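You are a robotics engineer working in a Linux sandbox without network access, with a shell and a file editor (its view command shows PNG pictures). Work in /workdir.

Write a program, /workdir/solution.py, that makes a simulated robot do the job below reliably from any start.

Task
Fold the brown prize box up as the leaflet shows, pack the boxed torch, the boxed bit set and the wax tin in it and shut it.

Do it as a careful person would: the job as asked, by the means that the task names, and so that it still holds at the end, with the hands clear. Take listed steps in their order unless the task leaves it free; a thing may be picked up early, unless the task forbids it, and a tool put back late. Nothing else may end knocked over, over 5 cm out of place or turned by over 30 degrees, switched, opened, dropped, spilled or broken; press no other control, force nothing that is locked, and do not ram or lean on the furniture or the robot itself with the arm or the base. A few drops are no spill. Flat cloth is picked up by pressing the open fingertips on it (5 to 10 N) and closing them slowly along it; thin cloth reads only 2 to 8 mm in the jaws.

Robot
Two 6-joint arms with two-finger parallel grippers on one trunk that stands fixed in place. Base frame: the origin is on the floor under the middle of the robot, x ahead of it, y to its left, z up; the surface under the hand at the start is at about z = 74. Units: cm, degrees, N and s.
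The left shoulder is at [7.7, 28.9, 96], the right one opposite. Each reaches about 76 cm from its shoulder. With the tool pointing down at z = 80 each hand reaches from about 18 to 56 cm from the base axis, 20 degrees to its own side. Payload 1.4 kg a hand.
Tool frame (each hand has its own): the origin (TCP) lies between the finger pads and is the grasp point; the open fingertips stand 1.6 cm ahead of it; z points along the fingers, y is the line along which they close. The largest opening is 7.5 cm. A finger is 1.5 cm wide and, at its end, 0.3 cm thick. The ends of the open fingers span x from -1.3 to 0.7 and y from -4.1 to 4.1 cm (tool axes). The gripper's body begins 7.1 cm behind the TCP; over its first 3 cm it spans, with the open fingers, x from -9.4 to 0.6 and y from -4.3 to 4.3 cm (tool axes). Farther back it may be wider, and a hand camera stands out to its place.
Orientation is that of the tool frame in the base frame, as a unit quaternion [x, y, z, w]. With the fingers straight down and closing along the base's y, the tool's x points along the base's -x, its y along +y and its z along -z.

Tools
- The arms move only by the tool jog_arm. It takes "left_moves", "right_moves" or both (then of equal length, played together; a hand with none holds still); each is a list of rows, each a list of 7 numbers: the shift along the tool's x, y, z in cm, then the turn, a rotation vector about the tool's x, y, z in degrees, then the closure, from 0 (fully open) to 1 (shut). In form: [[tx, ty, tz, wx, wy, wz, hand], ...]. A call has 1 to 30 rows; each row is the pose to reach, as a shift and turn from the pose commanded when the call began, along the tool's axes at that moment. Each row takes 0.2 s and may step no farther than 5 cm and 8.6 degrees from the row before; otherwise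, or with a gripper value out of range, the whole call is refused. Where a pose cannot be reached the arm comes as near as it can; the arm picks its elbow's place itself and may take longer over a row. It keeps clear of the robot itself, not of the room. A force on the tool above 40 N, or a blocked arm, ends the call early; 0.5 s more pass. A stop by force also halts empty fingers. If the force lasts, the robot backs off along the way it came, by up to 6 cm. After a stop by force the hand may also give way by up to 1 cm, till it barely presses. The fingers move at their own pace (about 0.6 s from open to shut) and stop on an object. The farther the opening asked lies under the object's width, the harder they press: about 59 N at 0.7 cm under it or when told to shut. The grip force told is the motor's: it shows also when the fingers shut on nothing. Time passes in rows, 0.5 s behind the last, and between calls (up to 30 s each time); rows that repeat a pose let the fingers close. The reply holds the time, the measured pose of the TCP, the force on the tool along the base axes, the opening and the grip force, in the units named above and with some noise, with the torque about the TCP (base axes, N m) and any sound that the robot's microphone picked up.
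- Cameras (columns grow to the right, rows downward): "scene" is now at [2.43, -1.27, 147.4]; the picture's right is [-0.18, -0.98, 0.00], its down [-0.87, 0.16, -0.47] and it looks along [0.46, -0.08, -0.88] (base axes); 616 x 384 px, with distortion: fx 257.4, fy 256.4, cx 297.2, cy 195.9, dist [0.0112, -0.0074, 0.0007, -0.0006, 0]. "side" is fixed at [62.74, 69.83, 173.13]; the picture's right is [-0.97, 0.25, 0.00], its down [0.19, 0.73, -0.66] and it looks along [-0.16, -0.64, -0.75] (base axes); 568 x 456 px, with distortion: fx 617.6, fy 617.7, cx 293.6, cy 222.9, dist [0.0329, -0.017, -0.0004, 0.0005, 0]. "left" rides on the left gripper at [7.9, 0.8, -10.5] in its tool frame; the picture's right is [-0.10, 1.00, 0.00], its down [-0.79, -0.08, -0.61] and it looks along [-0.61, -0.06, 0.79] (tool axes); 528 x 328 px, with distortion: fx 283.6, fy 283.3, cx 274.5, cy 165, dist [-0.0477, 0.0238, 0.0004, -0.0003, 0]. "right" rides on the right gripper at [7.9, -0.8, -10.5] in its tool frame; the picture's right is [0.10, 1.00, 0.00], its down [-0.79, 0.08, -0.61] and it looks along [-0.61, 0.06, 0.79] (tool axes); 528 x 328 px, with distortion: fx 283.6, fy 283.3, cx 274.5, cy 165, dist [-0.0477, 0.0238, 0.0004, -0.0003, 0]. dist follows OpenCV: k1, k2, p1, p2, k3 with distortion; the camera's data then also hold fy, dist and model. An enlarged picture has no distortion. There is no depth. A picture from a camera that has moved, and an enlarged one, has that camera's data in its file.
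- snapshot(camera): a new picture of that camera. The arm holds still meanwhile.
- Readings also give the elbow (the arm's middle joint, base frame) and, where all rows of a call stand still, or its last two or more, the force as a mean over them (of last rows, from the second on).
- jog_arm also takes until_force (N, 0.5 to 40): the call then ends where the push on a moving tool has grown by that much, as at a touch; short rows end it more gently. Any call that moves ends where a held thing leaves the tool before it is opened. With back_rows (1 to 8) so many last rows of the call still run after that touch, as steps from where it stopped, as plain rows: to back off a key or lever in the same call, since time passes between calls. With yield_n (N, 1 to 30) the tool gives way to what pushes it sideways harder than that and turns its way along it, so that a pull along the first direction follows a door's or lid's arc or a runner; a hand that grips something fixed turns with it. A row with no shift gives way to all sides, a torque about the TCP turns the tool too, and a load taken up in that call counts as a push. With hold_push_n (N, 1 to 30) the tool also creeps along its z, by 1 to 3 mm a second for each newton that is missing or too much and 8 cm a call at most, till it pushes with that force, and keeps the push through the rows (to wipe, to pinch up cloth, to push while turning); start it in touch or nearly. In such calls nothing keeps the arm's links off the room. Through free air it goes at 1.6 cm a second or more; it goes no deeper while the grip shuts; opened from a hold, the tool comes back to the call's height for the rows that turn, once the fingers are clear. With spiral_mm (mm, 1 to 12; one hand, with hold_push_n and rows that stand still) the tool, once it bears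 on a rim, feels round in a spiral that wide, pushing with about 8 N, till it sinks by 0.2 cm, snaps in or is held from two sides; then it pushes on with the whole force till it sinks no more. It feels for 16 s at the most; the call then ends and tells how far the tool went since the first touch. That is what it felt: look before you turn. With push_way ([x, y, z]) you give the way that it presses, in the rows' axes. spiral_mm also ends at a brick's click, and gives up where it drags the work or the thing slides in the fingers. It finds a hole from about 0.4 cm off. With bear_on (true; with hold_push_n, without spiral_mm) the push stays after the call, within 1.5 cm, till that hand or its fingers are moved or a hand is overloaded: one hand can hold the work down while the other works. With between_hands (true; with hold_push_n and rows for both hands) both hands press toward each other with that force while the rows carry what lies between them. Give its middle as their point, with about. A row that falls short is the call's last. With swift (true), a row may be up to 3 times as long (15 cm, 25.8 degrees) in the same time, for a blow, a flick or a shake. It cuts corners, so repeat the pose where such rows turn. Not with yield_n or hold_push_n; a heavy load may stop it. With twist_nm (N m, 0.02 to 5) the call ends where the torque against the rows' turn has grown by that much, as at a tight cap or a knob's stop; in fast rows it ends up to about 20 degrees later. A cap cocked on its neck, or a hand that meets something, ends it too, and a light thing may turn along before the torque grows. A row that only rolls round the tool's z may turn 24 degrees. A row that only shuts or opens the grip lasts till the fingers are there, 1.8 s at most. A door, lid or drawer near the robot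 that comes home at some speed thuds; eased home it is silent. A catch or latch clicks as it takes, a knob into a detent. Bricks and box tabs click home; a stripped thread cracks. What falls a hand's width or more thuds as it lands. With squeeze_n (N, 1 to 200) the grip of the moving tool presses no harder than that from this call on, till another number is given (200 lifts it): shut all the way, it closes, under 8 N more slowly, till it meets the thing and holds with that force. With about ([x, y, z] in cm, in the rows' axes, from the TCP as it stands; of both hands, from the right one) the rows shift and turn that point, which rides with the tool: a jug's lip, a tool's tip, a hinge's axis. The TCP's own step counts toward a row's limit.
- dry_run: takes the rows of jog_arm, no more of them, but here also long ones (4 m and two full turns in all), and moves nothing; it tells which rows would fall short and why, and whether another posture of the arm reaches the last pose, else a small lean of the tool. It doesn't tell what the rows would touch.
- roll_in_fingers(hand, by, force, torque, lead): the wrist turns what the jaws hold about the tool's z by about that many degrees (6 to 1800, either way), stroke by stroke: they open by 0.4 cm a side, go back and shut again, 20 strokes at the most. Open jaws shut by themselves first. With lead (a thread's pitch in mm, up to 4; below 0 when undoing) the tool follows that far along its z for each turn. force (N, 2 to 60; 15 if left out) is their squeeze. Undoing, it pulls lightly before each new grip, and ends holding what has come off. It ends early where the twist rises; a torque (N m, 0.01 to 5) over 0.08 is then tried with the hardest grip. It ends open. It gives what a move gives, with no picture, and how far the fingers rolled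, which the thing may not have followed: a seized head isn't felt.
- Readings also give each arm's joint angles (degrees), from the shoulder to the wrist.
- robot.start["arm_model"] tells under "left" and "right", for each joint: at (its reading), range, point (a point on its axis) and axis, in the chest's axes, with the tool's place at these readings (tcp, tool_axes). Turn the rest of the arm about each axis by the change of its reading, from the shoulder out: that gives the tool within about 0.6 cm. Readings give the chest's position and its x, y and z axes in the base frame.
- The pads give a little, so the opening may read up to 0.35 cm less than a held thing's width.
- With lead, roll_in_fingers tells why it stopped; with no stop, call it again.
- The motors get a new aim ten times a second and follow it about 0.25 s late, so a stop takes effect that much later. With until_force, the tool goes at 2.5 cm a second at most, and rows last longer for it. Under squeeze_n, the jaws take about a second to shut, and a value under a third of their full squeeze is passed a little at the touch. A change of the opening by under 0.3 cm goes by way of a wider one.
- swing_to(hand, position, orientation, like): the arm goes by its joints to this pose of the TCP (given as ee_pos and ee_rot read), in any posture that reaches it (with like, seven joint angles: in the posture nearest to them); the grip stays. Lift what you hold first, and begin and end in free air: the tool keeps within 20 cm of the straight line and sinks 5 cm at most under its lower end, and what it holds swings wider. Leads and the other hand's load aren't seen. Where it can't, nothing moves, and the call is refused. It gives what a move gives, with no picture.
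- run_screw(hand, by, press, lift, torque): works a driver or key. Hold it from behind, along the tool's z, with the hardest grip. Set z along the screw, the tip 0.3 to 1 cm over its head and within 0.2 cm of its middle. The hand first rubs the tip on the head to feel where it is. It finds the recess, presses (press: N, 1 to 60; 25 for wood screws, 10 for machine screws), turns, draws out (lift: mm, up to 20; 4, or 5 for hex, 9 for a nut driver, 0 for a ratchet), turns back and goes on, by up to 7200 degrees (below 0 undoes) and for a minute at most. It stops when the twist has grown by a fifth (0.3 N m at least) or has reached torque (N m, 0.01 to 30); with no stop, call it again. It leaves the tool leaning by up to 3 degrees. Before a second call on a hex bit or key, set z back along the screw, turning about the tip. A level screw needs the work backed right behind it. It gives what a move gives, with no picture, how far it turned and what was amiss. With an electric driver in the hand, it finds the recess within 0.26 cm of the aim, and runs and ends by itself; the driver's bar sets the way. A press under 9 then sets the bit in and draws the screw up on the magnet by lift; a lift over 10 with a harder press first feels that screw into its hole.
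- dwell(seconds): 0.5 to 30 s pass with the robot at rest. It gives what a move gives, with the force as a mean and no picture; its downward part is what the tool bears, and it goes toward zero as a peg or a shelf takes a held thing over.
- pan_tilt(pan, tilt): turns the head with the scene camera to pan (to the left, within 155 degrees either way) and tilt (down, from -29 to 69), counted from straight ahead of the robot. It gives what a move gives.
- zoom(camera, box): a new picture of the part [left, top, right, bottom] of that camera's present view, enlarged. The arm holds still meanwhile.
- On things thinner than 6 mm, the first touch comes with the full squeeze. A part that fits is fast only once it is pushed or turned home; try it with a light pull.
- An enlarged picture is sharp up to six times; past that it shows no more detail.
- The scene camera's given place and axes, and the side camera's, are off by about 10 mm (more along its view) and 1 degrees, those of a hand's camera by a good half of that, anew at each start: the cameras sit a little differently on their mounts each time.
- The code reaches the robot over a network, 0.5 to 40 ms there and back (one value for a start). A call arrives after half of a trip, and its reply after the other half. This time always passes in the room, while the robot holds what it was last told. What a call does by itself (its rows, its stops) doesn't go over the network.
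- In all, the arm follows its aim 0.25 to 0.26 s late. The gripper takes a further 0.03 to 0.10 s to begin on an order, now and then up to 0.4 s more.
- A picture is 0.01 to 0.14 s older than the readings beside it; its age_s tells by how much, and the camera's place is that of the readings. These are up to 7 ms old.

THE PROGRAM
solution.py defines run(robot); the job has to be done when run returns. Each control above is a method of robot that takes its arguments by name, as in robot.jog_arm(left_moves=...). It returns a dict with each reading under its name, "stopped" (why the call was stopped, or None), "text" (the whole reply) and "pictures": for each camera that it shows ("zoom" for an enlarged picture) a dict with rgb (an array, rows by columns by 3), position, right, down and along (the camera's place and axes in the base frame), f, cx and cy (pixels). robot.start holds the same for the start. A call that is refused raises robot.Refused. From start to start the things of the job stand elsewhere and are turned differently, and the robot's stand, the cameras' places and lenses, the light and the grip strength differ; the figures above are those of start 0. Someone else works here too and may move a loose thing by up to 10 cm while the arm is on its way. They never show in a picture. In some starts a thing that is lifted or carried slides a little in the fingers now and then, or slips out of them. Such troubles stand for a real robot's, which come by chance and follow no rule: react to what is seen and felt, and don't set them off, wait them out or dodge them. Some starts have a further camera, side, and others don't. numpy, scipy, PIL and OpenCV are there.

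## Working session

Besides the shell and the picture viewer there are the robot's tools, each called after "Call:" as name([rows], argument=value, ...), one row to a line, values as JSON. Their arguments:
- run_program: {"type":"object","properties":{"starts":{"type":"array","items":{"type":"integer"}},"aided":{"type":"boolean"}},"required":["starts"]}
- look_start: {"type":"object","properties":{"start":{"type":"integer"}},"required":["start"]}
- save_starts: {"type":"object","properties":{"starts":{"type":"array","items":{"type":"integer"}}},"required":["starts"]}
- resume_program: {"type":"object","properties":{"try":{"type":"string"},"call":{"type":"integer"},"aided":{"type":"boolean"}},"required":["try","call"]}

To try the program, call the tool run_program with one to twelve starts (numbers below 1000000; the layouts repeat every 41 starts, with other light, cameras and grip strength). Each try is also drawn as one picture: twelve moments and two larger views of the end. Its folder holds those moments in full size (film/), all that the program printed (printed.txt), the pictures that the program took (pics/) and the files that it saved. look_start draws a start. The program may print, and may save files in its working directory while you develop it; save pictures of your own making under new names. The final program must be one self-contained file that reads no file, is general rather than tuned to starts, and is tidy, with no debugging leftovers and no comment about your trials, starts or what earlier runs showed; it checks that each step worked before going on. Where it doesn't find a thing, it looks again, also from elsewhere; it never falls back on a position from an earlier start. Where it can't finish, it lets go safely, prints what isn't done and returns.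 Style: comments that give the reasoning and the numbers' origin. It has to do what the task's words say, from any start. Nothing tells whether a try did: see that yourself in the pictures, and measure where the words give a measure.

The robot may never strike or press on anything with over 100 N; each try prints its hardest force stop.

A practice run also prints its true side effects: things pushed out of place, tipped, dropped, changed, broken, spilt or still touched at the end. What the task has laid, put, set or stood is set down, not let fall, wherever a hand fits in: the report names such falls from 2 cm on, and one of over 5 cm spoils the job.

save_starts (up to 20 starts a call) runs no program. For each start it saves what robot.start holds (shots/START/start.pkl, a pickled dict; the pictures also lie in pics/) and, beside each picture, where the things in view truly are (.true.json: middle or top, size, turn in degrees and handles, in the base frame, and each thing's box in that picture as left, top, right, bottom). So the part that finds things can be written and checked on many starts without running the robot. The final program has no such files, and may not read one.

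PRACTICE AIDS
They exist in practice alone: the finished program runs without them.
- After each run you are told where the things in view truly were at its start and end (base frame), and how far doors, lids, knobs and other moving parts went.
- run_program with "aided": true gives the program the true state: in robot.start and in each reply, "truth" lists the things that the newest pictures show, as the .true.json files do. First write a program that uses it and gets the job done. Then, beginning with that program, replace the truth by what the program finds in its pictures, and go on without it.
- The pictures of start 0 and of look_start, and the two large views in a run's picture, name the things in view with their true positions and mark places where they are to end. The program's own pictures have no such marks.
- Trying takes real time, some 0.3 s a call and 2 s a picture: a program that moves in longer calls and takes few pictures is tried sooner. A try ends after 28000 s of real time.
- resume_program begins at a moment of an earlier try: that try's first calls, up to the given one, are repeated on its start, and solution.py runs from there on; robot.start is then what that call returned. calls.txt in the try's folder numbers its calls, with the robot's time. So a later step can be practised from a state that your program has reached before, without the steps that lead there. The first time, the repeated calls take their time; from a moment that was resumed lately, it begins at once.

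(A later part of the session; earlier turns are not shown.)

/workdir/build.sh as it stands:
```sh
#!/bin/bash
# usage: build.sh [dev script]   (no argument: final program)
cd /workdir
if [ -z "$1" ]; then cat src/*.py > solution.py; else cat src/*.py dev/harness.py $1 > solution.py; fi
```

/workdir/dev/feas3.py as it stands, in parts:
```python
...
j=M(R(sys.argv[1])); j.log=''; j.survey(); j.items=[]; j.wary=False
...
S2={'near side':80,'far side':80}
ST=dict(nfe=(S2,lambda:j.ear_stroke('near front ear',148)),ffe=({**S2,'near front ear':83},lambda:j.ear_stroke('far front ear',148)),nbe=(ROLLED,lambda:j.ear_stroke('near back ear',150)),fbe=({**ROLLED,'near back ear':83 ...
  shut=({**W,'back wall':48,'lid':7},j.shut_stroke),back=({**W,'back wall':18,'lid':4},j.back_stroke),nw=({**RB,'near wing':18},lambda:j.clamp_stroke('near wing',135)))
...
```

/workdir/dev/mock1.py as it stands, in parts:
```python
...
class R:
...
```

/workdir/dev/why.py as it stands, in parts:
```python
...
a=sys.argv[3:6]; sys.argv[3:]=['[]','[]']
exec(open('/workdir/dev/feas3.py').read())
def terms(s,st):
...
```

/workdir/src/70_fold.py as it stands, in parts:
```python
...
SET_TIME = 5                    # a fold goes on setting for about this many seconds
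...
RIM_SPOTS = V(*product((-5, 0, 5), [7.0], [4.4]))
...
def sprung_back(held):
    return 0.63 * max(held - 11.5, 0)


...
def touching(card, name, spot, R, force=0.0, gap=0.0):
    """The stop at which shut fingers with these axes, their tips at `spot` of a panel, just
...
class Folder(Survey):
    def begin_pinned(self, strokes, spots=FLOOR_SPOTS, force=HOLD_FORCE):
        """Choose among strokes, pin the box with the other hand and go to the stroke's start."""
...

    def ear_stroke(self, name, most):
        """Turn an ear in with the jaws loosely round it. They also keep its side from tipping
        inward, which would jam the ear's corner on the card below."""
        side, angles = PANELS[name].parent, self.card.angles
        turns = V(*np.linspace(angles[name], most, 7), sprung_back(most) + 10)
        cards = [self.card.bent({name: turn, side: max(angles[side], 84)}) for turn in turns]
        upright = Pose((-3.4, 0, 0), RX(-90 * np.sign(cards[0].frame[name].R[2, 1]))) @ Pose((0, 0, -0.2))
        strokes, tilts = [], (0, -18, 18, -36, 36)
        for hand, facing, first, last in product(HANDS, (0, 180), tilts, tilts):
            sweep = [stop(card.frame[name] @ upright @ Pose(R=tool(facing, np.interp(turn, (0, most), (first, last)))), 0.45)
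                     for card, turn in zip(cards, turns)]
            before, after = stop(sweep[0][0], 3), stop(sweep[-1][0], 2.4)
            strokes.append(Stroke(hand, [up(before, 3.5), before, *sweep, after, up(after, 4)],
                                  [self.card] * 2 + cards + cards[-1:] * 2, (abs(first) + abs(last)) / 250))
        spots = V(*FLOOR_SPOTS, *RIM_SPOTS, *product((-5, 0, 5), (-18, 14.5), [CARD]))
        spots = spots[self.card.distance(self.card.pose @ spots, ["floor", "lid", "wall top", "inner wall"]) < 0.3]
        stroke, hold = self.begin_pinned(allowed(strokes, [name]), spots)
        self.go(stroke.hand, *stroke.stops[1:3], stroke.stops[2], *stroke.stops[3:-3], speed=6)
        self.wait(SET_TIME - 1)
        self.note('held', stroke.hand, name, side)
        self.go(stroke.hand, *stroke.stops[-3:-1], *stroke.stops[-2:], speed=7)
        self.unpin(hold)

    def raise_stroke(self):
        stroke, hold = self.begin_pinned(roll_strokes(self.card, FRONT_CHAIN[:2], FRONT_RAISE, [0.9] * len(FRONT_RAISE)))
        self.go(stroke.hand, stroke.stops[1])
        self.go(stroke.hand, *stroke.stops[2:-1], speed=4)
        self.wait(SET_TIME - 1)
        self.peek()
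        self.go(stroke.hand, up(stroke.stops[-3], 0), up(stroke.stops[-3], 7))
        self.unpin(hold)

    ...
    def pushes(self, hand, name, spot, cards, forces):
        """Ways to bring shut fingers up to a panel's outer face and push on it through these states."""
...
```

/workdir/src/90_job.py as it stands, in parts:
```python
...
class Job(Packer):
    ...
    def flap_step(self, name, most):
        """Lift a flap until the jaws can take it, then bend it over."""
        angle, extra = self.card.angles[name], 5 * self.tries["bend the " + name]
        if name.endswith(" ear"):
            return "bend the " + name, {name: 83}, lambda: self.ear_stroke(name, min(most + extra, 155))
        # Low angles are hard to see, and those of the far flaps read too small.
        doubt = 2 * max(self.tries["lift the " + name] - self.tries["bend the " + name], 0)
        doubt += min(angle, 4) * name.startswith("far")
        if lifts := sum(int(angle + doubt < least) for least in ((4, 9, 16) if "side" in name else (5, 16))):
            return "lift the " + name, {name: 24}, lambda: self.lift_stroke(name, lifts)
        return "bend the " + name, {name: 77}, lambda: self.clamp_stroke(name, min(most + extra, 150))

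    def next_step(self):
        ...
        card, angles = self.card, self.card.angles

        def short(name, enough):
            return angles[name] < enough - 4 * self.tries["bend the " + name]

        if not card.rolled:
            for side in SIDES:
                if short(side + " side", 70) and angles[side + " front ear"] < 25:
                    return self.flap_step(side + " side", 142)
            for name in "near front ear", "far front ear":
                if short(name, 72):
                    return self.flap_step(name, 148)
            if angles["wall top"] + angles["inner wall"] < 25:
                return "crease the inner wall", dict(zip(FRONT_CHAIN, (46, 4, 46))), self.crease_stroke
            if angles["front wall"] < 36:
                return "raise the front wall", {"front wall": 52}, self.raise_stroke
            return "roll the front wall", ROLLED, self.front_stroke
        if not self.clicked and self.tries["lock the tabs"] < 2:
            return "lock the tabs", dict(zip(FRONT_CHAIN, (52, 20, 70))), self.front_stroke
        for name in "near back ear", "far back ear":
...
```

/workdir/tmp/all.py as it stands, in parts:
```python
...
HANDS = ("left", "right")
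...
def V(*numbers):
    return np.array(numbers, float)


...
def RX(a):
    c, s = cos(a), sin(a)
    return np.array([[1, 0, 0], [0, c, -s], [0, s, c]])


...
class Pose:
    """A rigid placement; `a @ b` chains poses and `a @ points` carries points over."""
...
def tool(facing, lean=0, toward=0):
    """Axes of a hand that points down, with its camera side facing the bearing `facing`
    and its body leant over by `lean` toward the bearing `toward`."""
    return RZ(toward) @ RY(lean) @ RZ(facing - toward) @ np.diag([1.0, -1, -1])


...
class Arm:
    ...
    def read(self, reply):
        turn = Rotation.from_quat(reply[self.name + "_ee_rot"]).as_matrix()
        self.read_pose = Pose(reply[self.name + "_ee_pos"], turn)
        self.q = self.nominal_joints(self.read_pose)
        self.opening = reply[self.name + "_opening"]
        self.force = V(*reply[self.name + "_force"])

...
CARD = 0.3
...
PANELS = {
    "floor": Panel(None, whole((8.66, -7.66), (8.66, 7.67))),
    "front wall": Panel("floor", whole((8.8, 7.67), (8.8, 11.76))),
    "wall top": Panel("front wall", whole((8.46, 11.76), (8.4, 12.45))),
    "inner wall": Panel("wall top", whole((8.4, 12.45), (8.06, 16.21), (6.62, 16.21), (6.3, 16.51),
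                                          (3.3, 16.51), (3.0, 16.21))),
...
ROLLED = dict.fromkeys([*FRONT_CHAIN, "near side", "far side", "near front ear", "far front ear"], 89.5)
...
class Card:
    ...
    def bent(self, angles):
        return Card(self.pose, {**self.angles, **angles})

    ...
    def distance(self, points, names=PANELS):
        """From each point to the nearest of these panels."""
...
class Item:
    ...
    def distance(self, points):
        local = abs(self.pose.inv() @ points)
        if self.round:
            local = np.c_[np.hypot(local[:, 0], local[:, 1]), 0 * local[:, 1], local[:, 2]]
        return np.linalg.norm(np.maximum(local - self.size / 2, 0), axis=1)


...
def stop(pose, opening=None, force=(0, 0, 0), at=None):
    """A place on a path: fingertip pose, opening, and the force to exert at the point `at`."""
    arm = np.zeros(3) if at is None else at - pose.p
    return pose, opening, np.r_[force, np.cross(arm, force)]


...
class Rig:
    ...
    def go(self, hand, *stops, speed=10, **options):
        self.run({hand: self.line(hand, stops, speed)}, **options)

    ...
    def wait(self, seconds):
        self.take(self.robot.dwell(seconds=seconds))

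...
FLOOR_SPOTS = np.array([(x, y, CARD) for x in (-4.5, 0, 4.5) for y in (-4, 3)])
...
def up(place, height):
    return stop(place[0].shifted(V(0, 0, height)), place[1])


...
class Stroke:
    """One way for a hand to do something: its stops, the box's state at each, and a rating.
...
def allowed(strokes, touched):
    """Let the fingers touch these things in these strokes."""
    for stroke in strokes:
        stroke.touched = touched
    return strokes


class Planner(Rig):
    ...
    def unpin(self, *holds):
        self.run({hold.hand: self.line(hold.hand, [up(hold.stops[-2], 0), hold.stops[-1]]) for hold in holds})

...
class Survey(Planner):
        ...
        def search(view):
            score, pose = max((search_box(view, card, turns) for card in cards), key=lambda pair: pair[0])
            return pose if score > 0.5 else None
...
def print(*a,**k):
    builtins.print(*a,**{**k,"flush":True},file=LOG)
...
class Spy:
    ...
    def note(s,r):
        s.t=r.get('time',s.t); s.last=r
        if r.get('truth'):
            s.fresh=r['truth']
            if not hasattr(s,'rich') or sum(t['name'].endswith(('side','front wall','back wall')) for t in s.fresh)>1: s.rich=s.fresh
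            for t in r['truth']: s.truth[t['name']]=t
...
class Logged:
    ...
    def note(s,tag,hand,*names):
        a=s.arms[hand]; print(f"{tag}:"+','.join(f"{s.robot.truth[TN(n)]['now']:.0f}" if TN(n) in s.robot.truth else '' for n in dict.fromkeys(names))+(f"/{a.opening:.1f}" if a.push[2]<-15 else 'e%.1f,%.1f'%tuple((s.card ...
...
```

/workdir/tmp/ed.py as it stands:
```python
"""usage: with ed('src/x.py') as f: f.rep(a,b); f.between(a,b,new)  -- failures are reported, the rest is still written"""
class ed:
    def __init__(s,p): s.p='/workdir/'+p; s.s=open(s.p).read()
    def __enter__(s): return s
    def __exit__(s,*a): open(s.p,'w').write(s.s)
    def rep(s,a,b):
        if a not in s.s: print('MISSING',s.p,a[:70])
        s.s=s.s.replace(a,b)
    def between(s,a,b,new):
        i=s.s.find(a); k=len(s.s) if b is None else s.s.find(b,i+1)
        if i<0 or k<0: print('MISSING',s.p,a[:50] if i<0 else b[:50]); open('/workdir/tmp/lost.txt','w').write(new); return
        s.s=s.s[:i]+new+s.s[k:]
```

```bash
cd /workdir && PYTHONPATH=tmp python - <<'EOF'
from ed import ed
with ed('src/70_fold.py') as f:
    f.between('    def ear_stroke(self, name, most):','    def raise_stroke',
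'''    def ear_turns(self, name, most):
        """Ways to turn an ear in with the jaws loosely round it. They also keep its side from tipping
        inward, which would jam the ear's corner on the card below. A wrist that can't go all the way
        may stop once the ear will stay half turned."""
        side, angles = PANELS[name].parent, self.card.angles
        strokes, tilts = [], (0, -18, 18, -36, 36)
        for end, cost in (most, 0), (105, 0.45):
            turns = V(*np.linspace(angles[name], end, 7), sprung_back(end) + 10)
            cards = [self.card.bent({name: turn, side: max(angles[side], 84)}) for turn in turns]
            upright = Pose((-3.4, 0, 0), RX(-90 * np.sign(cards[0].frame[name].R[2, 1]))) @ Pose((0, 0, -0.2))
            for hand, facing, first, last in product(HANDS, (0, 180), tilts, tilts):
                sweep = [stop(card.frame[name] @ upright @ Pose(R=tool(facing, np.interp(turn, (0, end), (first, last)))), 0.45)
                         for card, turn in zip(cards, turns)]
                before, after = stop(sweep[0][0], 3), stop(sweep[-1][0], 2.4)
                strokes.append(Stroke(hand, [up(before, 3.5), before, *sweep, after, up(after, 4)],
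                                      [self.card] * 2 + cards + cards[-1:] * 2, cost + (abs(first) + abs(last)) / 300))
        return allowed(strokes, [name])

    def ear_pushes(self, name, most):
        """Ways to push a half-turned ear on with shut fingers."""
        turns = *np.linspace(self.card.angles[name], most, 6), most - 30, sprung_back(most)
        cards, spot = [self.card.bent({name: turn}) for turn in turns], V(-3.4, 0, 0)
        strokes = [stroke for hand in HANDS for stroke in self.pushes(hand, name, spot, cards, (0, 2, 2, 2, 2, 2, 1, 0))]
        for stroke in strokes:
            after = touching(cards[-1], name, spot, stroke.stops[-1][0].R, gap=0.8)
            stroke.stops = [up(stroke.stops[1], 4), *stroke.stops[1:], after, up(after, 4)]
            stroke.cards += cards[-1:] * 2
        return strokes

    def ear_stroke(self, name, most):
        strokes = (self.ear_turns if self.card.angles[name] < 45 else self.ear_pushes)(name, most)
        spots = V(*FLOOR_SPOTS, *RIM_SPOTS, *product((-5, 0, 5), (-18, 14.5), [CARD]))
        spots = spots[self.card.distance(self.card.pose @ spots, ["floor", "lid", "wall top", "inner wall"]) < 0.3]
        stroke, hold = self.begin_pinned(strokes, spots)
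        self.go(stroke.hand, *stroke.stops[1:3], stroke.stops[2], *stroke.stops[3:-3], speed=6)
        self.wait(SET_TIME - 1)
        self.note('held', stroke.hand, name, PANELS[name].parent)
        self.go(stroke.hand, *stroke.stops[-3:-1], *stroke.stops[-2:], speed=7)
        self.unpin(hold)

''')
    f.rep("turns = *np.linspace(self.card.angles[name], most, 6), most - 30, sprung_back(most)","turns = *np.linspace(self.card.angles[name], most, 6), sprung_back(most)")
    f.rep("(0, 2, 2, 2, 2, 2, 1, 0))]","(0, 2, 2, 2, 2, 2, 0))]")
with ed('src/90_job.py') as f:
    f.rep('{name: 83}, lambda: self.ear_stroke','{name: 75}, lambda: self.ear_stroke')
with ed('dev/feas3.py') as f:
    f.rep("ST=dict(","ST=dict(ffe2=({**S2,'near front ear':83,'far front ear':58},lambda:j.ear_stroke('far front ear',148)),fbe2=({**ROLLED,'near back ear':83,'far back ear':58},lambda:j.ear_stroke('far back ear',150)),")
EOF
export OMP_NUM_THREADS=1; (for s in ffe ffe2; do echo $s; python dev/feas3.py 16 $s "range(32,45,3)" "product([-10],(-8,0,8))"; done > tmp/f1.txt &  for s in fbe fbe2; do echo $s; python dev/feas3.py 16 $s "range(32,45,3)" "product([-8],(0,8,16))"; done > tmp/f2.txt; wait); cat tmp/f1.txt tmp/f2.txt; cat src/35_track.py | sed -n 1,140p
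```

```text
ffe
[56.67  5.1  74.  ]
 -10  -8 l4           l4           l4           !no          !no         
 -10   0 l5           l4           l4           l4           !no         
 -10   8 l5           l5           l4           l4           l3          
ffe2
[56.67  5.1  74.  ]
 -10  -8 l8           l8           l8           l8           l7          
 -10   0 l8           l8           l8           l8           l7          
 -10   8 l8           l8           l8           l8           l8          
fbe
[56.67  5.1  74.  ]
  -8   0 r4           r4           r4           r4           r1          
  -8   8 r4           r4           r4           r4           !no         
  -8  16 r4           r4           r4           r4           !no         
fbe2
[56.67  5.1  74.  ]
  -8   0 r8           r8           r8           r8           r8          
  -8   8 r8           r8           r8           r8           r8          
  -8  16 r8           r8           r7           r7           r7          


# ------------------------------------------------------------------ matching models to pictures

# The edges that are cut across the flutes, where the corrugation shows: panel and corner numbers.
FLUTED = {name: [k for k, step in enumerate(np.diff(panel.flat @ panel.corners, axis=0)) if abs(step[1]) > 1.9]
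          for name, panel in PANELS.items() if name.startswith(tuple(SIDES))}
SLABS = {name: np.vstack([panel.corners + V(0, 0, face * CARD / 2) for face in (-1, 1)]) for name, panel in PANELS.items()}


def silhouettes(project, card):
    """Each panel's corners, projected."""
    bodies = [card.frame[name] @ corners for name, corners in SLABS.items()]
    return dict(zip(SLABS, np.split(project(np.vstack(bodies)), np.cumsum([len(body) for body in bodies]))))


def disc(width):
    return cv2.getStructuringElement(cv2.MORPH_ELLIPSE, (int(width) | 1,) * 2)


def broad_area(mask, width, scale):
    """The area of those parts of a mask that are at least this wide (all in cm)."""
    return cv2.morphologyEx(mask.astype(np.uint8), cv2.MORPH_OPEN, disc(width * scale)).sum() / scale ** 2


def filled(shape, bodies):
    """A mask of the convex hulls of these sets of pixels."""
    mask = np.zeros(shape, np.uint8)
    for uv in bodies:
        cv2.fillConvexPoly(mask, cv2.convexHull(np.round(16 * np.clip(uv, -5000, 5000)).astype(np.int32)), 1, shift=4)
    return mask


def evolve(score, x, spread, rounds=14):
    """Maximise a rough function: draw guesses round x, and draw the next ones like the best of those."""
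    chance, shape, count = np.random.default_rng(0), np.diag(np.square(spread)), 12 + 3 * len(x)
    for _ in range(rounds):
        guesses = chance.multivariate_normal(x, shape, count)
        best = guesses[np.argsort([-score(guess) for guess in guesses])[:count // 4]]
        shape, x = 0.35 * shape + 0.5 * (best - x).T @ (best - x) / len(best), best.mean(0)
    return x


class BoxMatch:
    """Tells how well a state of the box explains a picture: its silhouette should cover what is
    brown and nothing grey, and its raised edges should lie where corrugation shows."""

    def __init__(self, view, place, table_edge):
        self.view, self.scale = view, view.scale(place)
        self.brown = view.card_evidence()
        beyond = view.project(table_edge @ V((0.3, -50, 0), (0.3, 50, 0), (-25, 50, 0), (-25, -50, 0)))
        self.brown[filled(self.brown.shape, [beyond]) > 0] = 0           # the room's floor is as brown as the card
        light = np.log(view.smooth[..., 0] + 25)
        speckle = np.sqrt(np.maximum(cv2.cornerMinEigenVal(light, 5), 0))       # straight edges don't count
        grain = np.median(speckle[::4, ::4])
        self.flutes = np.clip((speckle - 2 * grain) / 0.12, 0, 1) * (cv2.blur(self.brown, (5, 5)) > 0)

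    def misfit(self, card):
        """The area of bare table inside this state's silhouette, and of card just outside it."""
        mask = filled(self.brown.shape, silhouettes(self.view.project, card).values())
        wrong = np.where(mask, -self.brown, self.brown * cv2.dilate(mask, disc(3 * self.scale))) > 0.5
        return broad_area(wrong, 0.7, self.scale)

    def score(self, card):
        """In square centimetres of picture explained."""
        bodies = silhouettes(self.view.project, card)
        mask, lines = filled(self.brown.shape, bodies.values()), np.zeros(self.brown.shape, np.uint8)
        for name, starts in FLUTED.items():
            middle = np.round(16 * bodies[name].reshape(2, -1, 2).mean(0)).astype(np.int32)
            cv2.polylines(lines, [middle[k:k + 2] for k in starts], False, 1, shift=4)
        return (np.vdot(self.brown, mask) / self.scale + 0.6 * np.vdot(self.flutes, lines)) / self.scale

    def best(self, guesses):
        """The state that fits best, sought from each of these guesses. It is likelier that a crease
        lies between the angles guessed for it than elsewhere; that matters for a flap whose
        silhouette is the same whether it leans to or from the camera."""
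        names = list(PANELS)[1:]
        angles = V(*[[guess.angles[name] for name in names] for guess in guesses])
        low, high = angles.min(0), angles.max(0)
        loose = [name for name, span in zip(names, high - low) if span > 3]

        def score(card):
            folds = V(*[card.angles[name] for name in names])
            return self.score(card) - np.minimum(0.2 * abs(folds - np.clip(folds, low, high)), 8).sum()

        def scan(card, name, angles):
            return max((card.bent({name: angle}) for angle in [card.angles[name], *angles]), key=score)

        def polish(card, free, spread, rounds):
            def state(x):
                return Card(on_table(*x[:3]), {**card.angles, **dict(zip(free, abs(x[3:])))})
            start = V(*card.pose.p[:2], card.pose.yaw, *[card.angles[name] for name in free])
            return state(evolve(lambda x: score(state(x)), start, spread * V(1, 1, 3, *[12] * len(free)), rounds))

        def rough(card):
            card = polish(card, loose, 1.0, 7)
            for name in loose:
                card = scan(card, name, range(0, 101, 6))
            return polish(card, loose, 0.4, 6)

        card = polish(max(map(rough, guesses), key=score), loose, 0.25, 10 + len(loose))
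        for name in names:
            card = scan(card, name, [*range(0, 101, 10), *abs(card.angles[name] + V(-6, -3, 3, 6))])
        return polish(card, (), 0.06, 4)


MAP_CELL = 0.5
MAP_X, MAP_Y = np.arange(-5, 95, MAP_CELL), np.arange(-90, 70, MAP_CELL)


def search_box(view, card, turns):
    """How well the box, folded as it is, matches anywhere on the table (1 at best), and its rough
    pose there: its silhouette, with a margin of bare table, is slid and turned over a map of what is brown."""
    def onto_map(points):
        rays = points - view.pose.p
        return (points + rays * (TABLE - points[:, 2:]) / rays[:, 2:] - card.pose.p)[:, :2] / MAP_CELL + half

    uv = view.project(np.stack([*np.meshgrid(MAP_X, MAP_Y), np.full((len(MAP_Y), len(MAP_X)), TABLE)], -1))
    evidence, half, best = sample(view.card_evidence(), uv) * view.holds(uv, 0), 70, (-1, None)
    for turn in turns:
        turned = Card(card.pose @ Pose(R=RZ(turn)), card.angles)
        shape = filled((2 * half + 1,) * 2, silhouettes(onto_map, turned).values())
        margin = cv2.dilate(shape, disc(9)) - shape
        match = cv2.filter2D(evidence, -1, 0.6 * shape / shape.sum() - 0.4 * margin / margin.sum())
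        _, score, _, (column, row) = cv2.minMaxLoc(match)
        if score > best[0]:
            best = score, on_table(MAP_X[column], MAP_Y[row], turned.pose.yaw)
    return best


def search_item(view, item, card, near):
    """The item's pose, or None: its shape is fitted to each patch of its colour, and of
    those that fit well the one nearest to the place `near` is taken."""
    hue, vivid, light = np.moveaxis(cv2.cvtColor(view.smooth, cv2.COLOR_RGB2HSV), -1, 0)
    coloured = ((abs(wrap(hue - item.hue)) < 22) & (vivid > 0.35) & (light > 18)).astype(np.uint8)
    patches, _ = cv2.findContours(cv2.morphologyEx(coloured, cv2.MORPH_CLOSE, disc(0.6 * view.scale(near))),
                                  cv2.RETR_EXTERNAL, cv2.CHAIN_APPROX_SIMPLE)
    walls = filled(coloured.shape, [body for name, body in silhouettes(view.project, card).items() if card.angles[name] > 30])
    body = np.vstack([item.rim + V(0, 0, item.size[2] / 2 - down) for down in (0, item.painted)])
    found = []
```

```bash
cd /workdir && PYTHONPATH=tmp python - <<'EOF'
from ed import ed
with ed('src/90_job.py') as f:
    f.rep('{name: 75}, lambda: self.ear_stroke(name, min(most + extra, 155))','{name: 85}, lambda: self.ear_stroke(name, most)')
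    f.rep('self.flap_step(name, 148)','self.flap_step(name, 147)')
    f.rep('side + " side", 142)','side + " side", 144)')
EOF
cat dev/x.py; ./build.sh dev/x.py; ls runs/075_start2/pics | wc -l; ls runs/075_start2/pics | head -8; nproc
```

```text
class Dev(Logged,Job): pass
def script(robot):
    if robot.start['time']>1:
        job=resume(Dev,robot); job.tries=Counter(); job.wary=False; job.summary=''; job.survey=lambda:None
    else: job=Dev(robot)
    try:
        job.survey(); vars(job).pop('survey',0); print('room',job.leaflet.p,job.leaflet.yaw,job.table_edge.p,job.table_edge.yaw,job.wall,job.clutter); job.work(); job.summary+=' DONE'
    except (Trouble,robot.Refused) as e: job.summary+=' GAVE UP '+str(e); job.let_go()
    finally: builtins.print(job.summary)
60
513_scene.json
513_scene.png
532_zoom.json
532_zoom.png
533_scene.json
533_scene.png
536_zoom.json
536_zoom.png
2
```

```bash
cd /workdir && echo "MOST_TRIES=3" >> dev/x.py && ./build.sh dev/x.py
```

```text
(no output)
```

Call:
run_program(starts=[3,4], aided=true)

```text
start 3: the program ran to its end; ended at 1150 s after 606 calls; force stops 3, the hardest at 40 N; side effects: none; picture: runs/076_start3/film.png
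truly, at the start (base frame, cm): brown prize box middle [44.1, -9.5, 74.1], turned 164.0 degrees; boxed torch middle [60.5, 13.4, 75.3], turned -9.0 degrees; brown prize box inside top [44.1, -9.6, 74.3], turned 164.0 degrees; boxed bit set middle [48.6, 12.7, 75.0], turned 90.0 degrees; wax tin middle [38.0, 15.5, 75.0], turned -103.0 degrees; steel ball middle [42.3, 27.0, 75.9], turned -90.0 degrees; brown prize box right front ear middle [36.6, 3.0, 74.1], turned to -0.0 degrees (shut 90.0, open 0.0); steel ball middle [42.3, 31.0, 75.9], turned -90.0 degrees; teal cell middle [46.5, 28.8, 75.7], turned -90.0 degrees; brown prize box inner wall middle [48.1, 4.4, 74.1], turned to 0.0 degrees (shut 90.0, open 0.0); brown prize box wall top middle [47.5, 2.2, 74.1], turned to 0.0 degrees (shut 90.0, open 0.0); thumb nut middle [35.2, 34.5, 74.6], turned -90.0 degrees; steel ball middle [42.3, 35.0, 75.9], turned -90.0 degrees; brown prize box front wall middle [46.8, -0.1, 74.1], turned to -0.0 degrees (shut 90.0, open 0.0); brown prize box right side middle [33.8, -6.5, 74.1], turned to 0.0 degrees (shut 90.0, open 0.0); brown prize box right back ear middle [31.2, -15.8, 74.1], turned to 0.0 degrees (shut 90.0, open 0.0)
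truly, at the end (base frame, cm): brown prize box middle [35.4, -6.0, 74.1], turned -166.0 degrees; boxed torch middle [34.8, -3.7, 75.6], turned -2.0 degrees; brown prize box inside top [35.4, -6.1, 74.3], turned -166.0 degrees; boxed bit set middle [33.3, -10.1, 75.3], turned -151.0 degrees; wax tin middle [40.5, -9.2, 75.3], turned 152.0 degrees; thumb nut middle [35.2, 34.5, 74.6], turned -90.0 degrees; thumb nut middle [35.2, 40.5, 74.6], turned -90.0 degrees; steel ball middle [42.3, 35.0, 75.9], turned -90.0 degrees; steel ball middle [42.3, 39.0, 75.9], turned -90.0 degrees; steel ball middle [42.3, 31.0, 75.9], turned -90.0 degrees; steel ball middle [42.3, 27.0, 75.9], turned -90.0 degrees; teal cell middle [46.5, 37.2, 75.7], turned -90.0 degrees; teal cell middle [46.5, 28.8, 75.7], turned -90.0 degrees; brown prize box right back ear middle [31.0, -14.6, 76.2], turned to 91.2 degrees (shut 90.0, open 0.0); control board middle [51.4, 33.0, 76.8], turned -90.0 degrees; brown prize box back wall middle [37.2, -13.4, 76.2], turned to 90.6 degrees (shut 90.0, open 0.0)
truly, parts that move: brown prize box right front ear turns from 90 (shut) to 0 (open) degrees: -0 at the start, -0 to 144 on the way, 89.5 at the end; brown prize box inner wall turns from 90 (shut) to 0 (open) degrees: 0 at the start, -0.2 to 125.6 on the way, 91.8 at the end; brown prize box wall top turns from 90 (shut) to 0 (open) degrees: 0 at the start, -2.6 to 89.6 on the way, 87.2 at the end; brown prize box front wall turns from 90 (shut) to 0 (open) degrees: -0 at the start, -0.1 to 95.2 on the way, 89.3 at the end; brown prize box right side turns from 90 (shut) to 0 (open) degrees: 0 at the start, 0 to 125.2 on the way, 88.8 at the end; brown prize box right back ear turns from 90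 (shut) to 0 (open) degrees: 0 at the start, 0 to 149.1 on the way, 91.2 at the end; brown prize box lid flap turns from 90 (shut) to 0 (open) degrees: 0 at the start, 0 to 140.9 on the way, 88.4 at the end; brown prize box right lid wing turns from 90 (shut) to 0 (open) degrees: 0 at the start, 0 to 125.5 on the way, 86.1 at the end
 mo liNS mo beNS mo liFS beFS beNFE beFFE beFFE crIW roFW mo beNBE beFBE beFBE liNW liNW beNW liFW beFW liLF beLF liL raBW paBT paBBS paWT shL DONE
end call 606 t 1149.8 cpu 88

start 4: the program ran to its end; ended at 1076 s after 542 calls; force stops 0; side effects: none; picture: runs/076_start4/film.png
truly, at the start (base frame, cm): brown prize box middle [38.7, -6.0, 74.1], turned -178.0 degrees; boxed torch middle [57.4, 26.3, 75.3], turned -166.0 degrees; brown prize box inside top [38.7, -6.2, 74.3], turned -178.0 degrees; boxed bit set middle [50.1, 18.5, 75.0], turned 159.0 degrees; wax tin middle [36.0, 24.6, 75.0], turned -71.0 degrees; brown prize box right side middle [28.0, -6.3, 74.1], turned to 0.0 degrees (shut 90.0, open 0.0); brown prize box right back ear middle [28.3, -16.0, 74.1], turned to 0.0 degrees (shut 90.0, open 0.0); brown prize box back wall middle [39.0, -15.8, 74.1], turned to -0.0 degrees (shut 90.0, open 0.0); brown prize box right front ear middle [27.7, 3.5, 74.1], turned to -0.0 degrees (shut 90.0, open 0.0); brown prize box inner wall middle [38.3, 8.4, 74.1], turned to 0.0 degrees (shut 90.0, open 0.0); brown prize box front wall middle [38.4, 3.7, 74.1], turned to -0.0 degrees (shut 90.0, open 0.0); steel ball middle [42.3, 37.0, 75.9], turned -90.0 degrees; brown prize box right lid wing middle [29.5, -25.5, 74.1], turned to 0.0 degrees (shut 90.0, open 0.0); brown prize box wall top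 middle [38.4, 6.1, 74.1], turned to 0.0 degrees (shut 90.0, open 0.0); brown prize box lid middle [39.3, -25.0, 74.1], turned to 0.0 degrees (shut 90.0, open 0.0); brown prize box left side middle [49.4, -5.7, 74.1], turned to 0.0 degrees (shut 90.0, open 0.0)
truly, at the end (base frame, cm): brown prize box middle [34.6, -6.0, 74.1], turned -166.0 degrees; boxed torch middle [32.5, -4.8, 75.6], turned 29.0 degrees; brown prize box inside top [34.7, -6.2, 74.3], turned -166.0 degrees; boxed bit set middle [37.6, -8.4, 75.3], turned 28.0 degrees; wax tin middle [31.2, -11.3, 75.3], turned -156.0 degrees; thumb nut middle [35.2, 44.5, 74.6], turned -90.0 degrees; steel ball middle [42.3, 37.0, 75.9], turned -90.0 degrees; steel ball middle [42.3, 41.0, 75.9], turned -90.0 degrees; steel ball middle [42.3, 45.0, 75.9], turned -90.0 degrees; thumb nut middle [35.2, 50.5, 74.6], turned -90.0 degrees; steel ball middle [42.3, 49.0, 75.9], turned -90.0 degrees; teal cell middle [46.5, 38.8, 75.7], turned -90.0 degrees; brown prize box right back ear middle [30.2, -14.4, 76.2], turned to 96.4 degrees (shut 90.0, open 0.0); teal cell middle [46.5, 47.2, 75.7], turned -90.0 degrees; brown prize box back wall middle [36.5, -13.4, 76.2], turned to 90.6 degrees (shut 90.0, open 0.0); control board middle [51.4, 43.0, 76.8], turned -90.0 degrees
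truly, parts that move: brown prize box right side turns from 90 (shut) to 0 (open) degrees: 0 at the start, 0 to 134.2 on the way, 88.6 at the end; brown prize box right back ear turns from 90 (shut) to 0 (open) degrees: 0 at the start, -0.1 to 169 on the way, 96.4 at the end; brown prize box back wall turns from 90 (shut) to 0 (open) degrees: -0 at the start, -0.8 to 91 on the way, 90.6 at the end; brown prize box right front ear turns from 90 (shut) to 0 (open) degrees: -0 at the start, -0.3 to 144.1 on the way, 89.5 at the end; brown prize box inner wall turns from 90 (shut) to 0 (open) degrees: 0 at the start, 0 to 121.9 on the way, 96.4 at the end; brown prize box front wall turns from 90 (shut) to 0 (open) degrees: -0 at the start, -0 to 92.1 on the way, 89.3 at the end; brown prize box right lid wing turns from 90 (shut) to 0 (open) degrees: 0 at the start, 0 to 125.7 on the way, 86 at the end; brown prize box wall top turns from 90 (shut) to 0 (open) degrees: 0 at the start, -0.3 to 83.5 on the way, 82.5 at the end
 mo liNS beNS liFS beFS beNFE beFFE beFFE crIW roFW mo beNBE beNBE beFBE beFBE liNW beNW liFW beFW liLF beLF liL raBW paBT paBBS paWT shL DONE
end call 542 t 1075.7 cpu 88
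```

```bash
cd /workdir; cp -r src tmp/bk4; cat > tmp/lg.sh <<'EOF'
#!/bin/bash
# compact log
python3 - "$@" <<'EOP'
import sys,re
t=open('/workdir/runs/%s/log.txt'%sys.argv[1]).read()
t=re.sub(r' *>>\[(\d+)\] stopped in row \d+ \((.)\w+ hand\): the (held|force)[^\n]*\n',r' {\1\2 \3}',t)
t=re.sub(r' *>>\[(\d+)\] ([^\n]*)\n',r' {\1 \2}',t)
t=re.sub(r'fit0 \n +=>','=>',t); t=re.sub(r' +',' ',t); t=re.sub(r'\[ ','[',t)
pat=sys.argv[2] if len(sys.argv)>2 else ''
for b in re.split(r'\n(?=#|<)',t):
    if re.search(pat,b): print(b)
EOP
EOF
chmod +x tmp/lg.sh; tmp/lg.sh 076_start3
```

```text
cal left 136/0.4 80/0.6 174/0.3 172/0.6 187/0.5 61/0.6 127/0.3 115/0.4 96/0.4 88/0.6 74/0.9 101/0.5 [-0.3 0.1 0.6 0.2 0.6 0.7 1.6 -0.8 -0.3]
=> [37 60s] (45.6,-10.0,-16.1) T (45.6,-10.0,-16.1) 
cal right 125/0.5 94/0.4 74/0.6 115/0.5 83/0.7 141/0.5 111/0.5 121/0.6 145/0.3 146/0.6 139/0.4 108/0.5 [0.3 0.3 0.9 -4.6 -0.7 1.5 -0.1 -0.8 -0.1]
=> [64 117s] (45.6,-10.1,-16.1) T (45.6,-10.0,-16.1) 
room [63.73 1.89 74. ] -3.9947857800940656 [28.9 -9.71 74. ] -0.9947857800940657 -47 20.512904291100938
<0.80 r[-9 0]z[-1 0]> #65 move to (42.5,-11.5,-4.0) <1.00 l[-4 3]z[0 0] r[0 -19]z[0 0]> => [74 132s] (44.2,-11.6,-10.5) T (44.2,-11.6,-10.4) 
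#74 lift near side <0.79 r[-9 0]z[-1 0]> | sq:0/6.4 9:19/6.3 | sq:5/6.5 14:33/6.2 | sq:14/6.3 14:42/5.9 => [100 181s] (44.2,-11.6,-10.3) ns=19 T (44.3,-11.6,-10.5) 
<0.13 r[-10 0]z[-2 -5]> #101 move to (42.5,-10.0,-4.0) <1.00 l[-5 3]z[0 0] r[0 -19]z[0 0]> => [110 197s] (43.4,-10.2,-7.1) T (43.5,-10.2,-7.4) 
#110 bend near side <0.13 r[-10 0]z[-2 -5]> 0.34:65e-0.1,0.0 0.22:125e0.8,0.3 => [121 228s] (43.7,-9.8,-7.6) ns=71 T (43.7,-9.8,-7.5) 
<0.75 r[9 0]z[1 0]> #122 move to (38.0,-10.0,-4.0) <1.00 l[-4 3]z[0 0] r[0 -19]z[0 0]> => [131 246s] (39.4,-10.0,-6.3) T (39.5,-10.0,-6.3) 
#131 lift far side <0.74 r[9 0]z[1 0]> | sq:0/6.7 9:20/6.6 | sq:7/6.0 14:34/5.7 | sq:16/5.6 14:37/4.2 | sq:15/5.2 14:35/4.2 => [165 307s] (37.3,-9.9,-3.2) ns=74 fs=11 T (37.3,-9.9,-3.2) ns=71 fs=16 
#165 bend far side <0.49 r[10 0]z[1 0]> 0.19:84e0.5,-0.5 0.19:142e0.4,-0.2 => [176 333s] (37.1,-9.7,-3.5) fs=82 T (37.1,-9.7,-3.5) ns=70 
#176 bend near front ear <0.67 r[-9 11]z[-1 -3] l[5 14]z[2 5]> held:144,80e-0.2,-0.0 => [188 367s] (37.1,-9.7,-3.4) ns=77 nfe=81 T (37.1,-9.7,-3.4) ns=70 nfe=83 
#188 bend far front ear <0.43 l[9 11]z[1 3] r[-5 -18]z[0 0]> held:102,78e0.0,0.1 => [199 397s] (37.2,-9.7,-3.6) ns=80 ffe=57 T (37.1,-9.7,-3.6) ns=70 nfe=83 fs=78 
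#199 bend far front ear <0.80 l[7 11]z[1 3] r[0 -18]z[0 0]> held:151,72e0.3,-1.1 => [210 422s] (37.4,-9.7,-3.8) fs=80 ffe=85 T (37.1,-9.7,-3.6) ns=70 nfe=83 fs=72 ffe=87 
#210 crease inner wall <0.32 l[-2 13]z[0 1] r[4 -6]z[2 -6]> |:5,3,3e0.3,-0.1 |:9,9,8e0.2,-0.3 |:4,3,2e0.3,-0.3 |:9,9,8e0.3,-0.4 |:0,-0,-0e3.8,0.0 |:4,2,2e0.3,-0.4 |:9,9,8e0.3,-0.3 |:0,-0,-0e3.6,0.2 |:4,2,2e0.3,-0.4 |:9,9,8e0.2,-0.4 |:0,0,0e3.4,-0.0 |:4,2,1e0.3,-0.5 |:9,8,8e0.2,-0.5 |:0,-0,-0e3.5,0.3 |:4,2,2e0.3,-0.4 |:9,8,8e0.2,-0.4 |:14,12,11e-0.3,-1.0 :88,8,5e0.2,0.0 :21,12,85e-0.0,-0.6 => [255 513s] (37.3,-9.6,-2.9) fw=40 wt=7 iw=47 T (37.0,-9.6,-2.2) wt=3 ns=70 nfe=83 fs=72 ffe=87 
#255 roll front wall <0.46 l[0 7]z[-6 0] r[7 7]z[3 -5]> <0.88 l[0 13]z[0 6] r[-4 -4]z[-2 -6]> :92,5,60,98e-0.0,-0.2 0:95,7,65,104,71e-0.1,0.1 9:95,11,76,109,75/3.7 9:94,14,79,110,78/3.4 9:93,10,90,107,80/2.9 6:90,29,126,90,86/2.0 2:91,46,124,90,86e0.0,-1.2 {299l held} {303 heard: click, click}0.8:90,83,97e-0.2,-0.7 => [311 587s] (36.5,-9.2,-1.9) fw=90 wt=90 iw=90 ns=90 nfe=90 fs=90 ffe=90 T (36.6,-9.2,-2.0) 
<0.51 r[-9 -11]z[0 0] l[5 7]z[6 5]> #312 move to (36.5,-7.0,16.0) <1.00 l[-9 0]z[0 0]> => [319 605s] (36.7,-7.5,15.8) T (36.7,-7.4,15.6) 
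#319 bend near back ear <0.51 r[-9 -11]z[0 0] l[5 7]z[6 5]> held:149,89e0.0,0.1 => [331 638s] (36.6,-7.5,15.5) nbe=84 T (36.7,-7.5,15.4) nbe=86 
#331 bend far back ear <0.43 r[9 -11]z[0 0] l[0 7]z[1 3]> held:102,89e-0.3,-0.1 => [342 672s] (36.7,-7.6,15.5) fbe=56 T (36.8,-7.7,15.4) wt=88 iw=91 nbe=86 fbe=58 
#342 bend far back ear <0.70 r[7 -11]z[-4 -4] l[5 7]z[0 0]> held:162,89e0.3,-0.8 => [353 697s] (36.7,-7.7,15.6) fbe=90 T (36.8,-7.7,15.4) wt=88 iw=91 nbe=86 fbe=94 
#353 lift near wing <0.82 r[-8 -19]z[-1 0]> | sq:0/6.8 {363r force}9:1/4.1 | sq:1/6.8 {371r force}9:22/5.5 | sq:4/6.8 {379r force}9:26/5.5 | sq:7/6.3 9:31/6.1 => [394 762s] (36.9,-7.7,15.8) nW=10 T (36.9,-7.7,15.8) wt=88 iw=91 nbe=86 nW=12 fbe=94 
#394 lift near wing <0.78 r[-8 -19]z[-1 0]> | sq:12/6.4 14:50/5.8 => [409 788s] (36.9,-7.7,15.7) nW=24 T (36.9,-7.8,15.7) wt=88 iw=91 nbe=86 fbe=94 
#409 bend near wing <0.55 r[-9 -21]z[-3 3]> 0.19:72e0.1,0.2 0.19:126e0.6,0.2 => [420 814s] (37.1,-7.8,15.7) nW=73 T (37.1,-7.8,15.8) wt=88 iw=91 nbe=86 fbe=93 
#420 lift far wing <0.75 r[8 -19]z[1 0]> | sq:0/6.5 9:24/6.3 | sq:8/6.5 14:43/5.8 => [443 851s] (37.2,-7.8,15.8) fW=20 T (37.2,-7.8,15.8) wt=88 iw=91 nbe=86 fbe=93 
#443 bend far wing <0.65 r[9 -19]z[1 0]> 0.22:83e0.5,-0.2 0.22:134e0.3,-0.1 => [454 879s] (37.3,-7.7,15.4) fW=77 T (37.4,-7.7,15.4) wt=88 iw=91 nbe=86 nW=72 fbe=93 
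#454 lift lid flap <0.78 r[0 -26]z[0 -1]> | sq:0/6.5 9:24/6.3 | sq:8/6.5 14:44/6.0 => [477 914s] (37.3,-7.6,15.5) lf=19 T (37.3,-7.6,15.5) wt=88 iw=91 nW=72 fbe=93 
#477 bend lid flap <0.55 r[-2 -27]z[0 -3]> 0.22:71e0.4,-0.1 0.21:141e0.6,-0.0 => [488 937s] (37.4,-7.6,15.5) lf=82 T (37.5,-7.6,15.5) wt=88 iw=91 nW=72 fbe=93 
#488 lift lid <0.94 r[9 -19]z[0 -2] l[0 3]z[-1 3]> [495] r[8.4 -14.1 9.1]e[-0.2 -0.7 -0.9]o0.2F[0 2 3] (36.0,-6.6,15.6) wt=88 iw=92 nW=72 fbe=93 fW=89
=> [500 970s] (37.5,-7.6,15.9) bw=15 l=3 T (37.6,-7.6,15.8) wt=88 iw=92 bw=18 l=-1 nW=72 fbe=93 
#500 raise back wall <0.40 r[-3 -27]z[0 -2] l[5 3]z[4 4]> :18,-1e0.1,0.1 :18,-1e0.1,0.0 :18,5e0.2,-0.0 :18,10e0.1,0.1 :62,7e-0.1,-0.4 :82,7e0.3,-0.1 :91,20e-0.2,-0.1 [513] r[-3.1 -6.4 7.7]e[-0.1 -0.1 -0.1]o0.0F[0 4 -2] (36.1,-7.0,15.7) wt=88 iw=92 bw=91 l=20 nbe=92 nW=72 fbe=93
=> [518 1008s] (37.4,-7.6,14.8) bw=41 l=13 nbe=86 T (37.6,-7.6,15.6) wt=88 iw=92 bw=50 l=8 nW=72 fbe=93 [28.8 13.3] [17.2 15.7] [7.8 21.1]
#518 pack boxed torch <0.70 l[29 13]z[-5 2]> grip 3.15 [-0.1 0. ] [526] l[-0.2 2.6 6.3]e[-0.2 0.3 -0.7]o3.1F[-1 1 4] (36.0,-6.9,14.8) wt=88 iw=92 bw=45 l=8 nW=72 fbe=93
fit6 
 => [531 1029s] (37.4,-7.5,14.7) T (37.4,-7.5,14.8) wt=88 iw=92 bw=45 l=8 nW=72 fbe=93 [0.2 2.2] [17.1 15.7] [7.7 21.1]
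#531 pack boxed bit set <1.00 l[17 16]z[0 0]> grip 4.14 [-0.1 0. ] [539] l[-3.4 -3.8 6.4]e[-0.2 -0.1 -0.3]o4.1F[0 0 -1] (36.0,-6.9,14.8) wt=88 iw=92 bw=45 l=8 nW=72 fbe=93
fit7 
 => [544 1052s] (37.4,-7.5,14.7) T (37.4,-7.5,14.8) wt=88 iw=92 bw=45 l=8 nW=72 fbe=93 [0.1 2.2] [-2.8 -3.7] [7.7 21.1]
#544 pack wax tin <0.70 l[8 21]z[-3 -4]> grip 4.59 [0.2 -0.1] [552] l[4.1 -4.3 6.9]e[-0.1 0.1 -0.1]o4.6F[0 0 0] (36.0,-6.9,14.8) wt=88 iw=92 bw=45 l=8 nW=72 fbe=93
fit10 
 => [557 1076s] (37.4,-7.5,14.7) T (37.4,-7.5,14.8) wt=88 iw=92 bw=45 l=8 nW=72 fbe=93 [0.2 2.2] [-2.7 -3.8] [4.4 -4.6]
#557 shut lid <0.64 r[-7 -4]z[1 -8] l[11 -2]z[1 6]> <0.84 r[-3 -21]z[-2 -5] l[-5 7]z[1 3]> :45,8,72,77e0.0,-0.1 :45,8,72,77e0.1,0.1 :66,10,72,77e0.2,-0.2 :81,11,72,77e0.2,-0.0 :91,21,72,77e0.1,-0.1 :91,38,72,77e-0.0,-0.0 :91,38,72,77e0.1,-0.2 :91,36,72,77e0.1,0.0 :91,37,72,77e0.1,0.1 [575] l[10.5 -1.8 8.6]e[-0. 0.2 -0.1]o0.0F[0 -1 -1] r[-6.4 -2. 9.4]e[0.3 0.1 0.1]o7.5F[-1 1 0] (36.0,-7.0,14.9) wt=87 iw=92 bw=91 l=37 nbe=91 nW=72 fbe=93
[577] l[9.5 -1.7 8.1]e[0.1 0.1 -0.4]o0.0F[0 -1 -1] r[-6.3 -2. 9.3]e[-0.2 0.3 -0.1]o6.2F[-3 -2 3] (35.8,-6.9,13.9) wt=87 iw=92 bw=91 l=39 nbe=91 nW=72 fbe=93
[579] l[8.7 -1.5 8.4]e[-0.2 0.1 0. ]o0.0F[-2 -1 -1] r[-5.7 -2.1 9.4]e[0. 0.3 -0.1]o5.5F[-1 -2 3] (36.0,-6.7,14.5) wt=87 iw=92 bw=91 l=37 nbe=91 nW=82 fbe=93 fW=96
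[581] l[8.6 -0.5 5.8]e[-0.2 -0. 0.1]o0.0F[-1 0 0] r[-5.6 -0.6 6.9]e[0.2 0.3 0.1]o5.5F[1 0 -1] (36.0,-6.6,14.2) wt=87 iw=92 bw=91 l=60 nbe=90 nW=86 fbe=93 fW=95
<0.80 l[0 6]z[0 3] r[-3 -2]z[-2 -6]> <0.76 r[0 -9]z[0 -6] l[0 6]z[0 3]> [591] l[0. 5.8 9.2]e[0. -0. 0.2]o5.9F[0 -1 -4] r[-0. -9.2 3. ]e[-0. 0.1 -0.1]o0.0F[0 1 -1] (35.4,-6.3,13.0) wt=87 iw=92 bw=91 l=59 nbe=90 fbe=93
[593] l[-0.1 5.5 9. ]e[-0.1 0.7 -0.3]o3.7F[0 0 -3] r[-0.1 -8.2 3. ]e[-0.1 -0.1 -0.1]o0.0F[1 2 -1] (35.4,-6.3,13.0) wt=87 iw=92 bw=91 lf=86 nbe=90 fbe=93
[595] l[-0.2 5.2 8.4]e[-0.2 0.8 -0.4]o2.5F[0 -3 -1] r[-0.2 -7.5 3.2]e[-0.2 0.5 0.1]o0.0F[0 2 -1] (35.5,-6.4,13.6) wt=87 iw=92 l=69 lf=104 nbe=90 fbe=93
[597] l[-0.2 5.8 5. ]e[-0.2 0.4 -0.3]o2.7F[0 -2 1] r[-0.2 -7.5 3.2]e[-0.2 0.5 0.1]o0.0F[0 2 -1] (35.5,-6.4,13.6) wt=87 iw=92 l=84 lf=108 nbe=90 fbe=93
[599] l[-0.1 5.4 5.3]e[-0.1 -0.5 0.4]o4.0F[1 1 -2] r[-0.2 -7.7 3.1]e[-0.2 0.4 -0. ]o0.0F[0 0 -1] (35.5,-6.4,13.6) wt=87 iw=92 l=83 lf=104 nbe=90 fbe=93
[603] l[-0. 6.6 4.1]e[-0. -0.2 -0.5]o4.8F[1 0 -2] r[-0.1 -10.3 4.5]e[-0.1 0.1 -0.3]o0.0F[0 -2 2] (35.4,-6.1,13.8) wt=87 iw=92 bw=91 l=92 lf=88 nbe=91 fbe=93
=> [606 1150s] (36.8,-6.6,14.1) bw=91 l=86 lf=90 nbe=90 nW=95 fW=90 T (36.9,-6.6,13.7) wt=87 iw=92 l=92 lf=88 nW=86 fbe=93 fW=87 
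```

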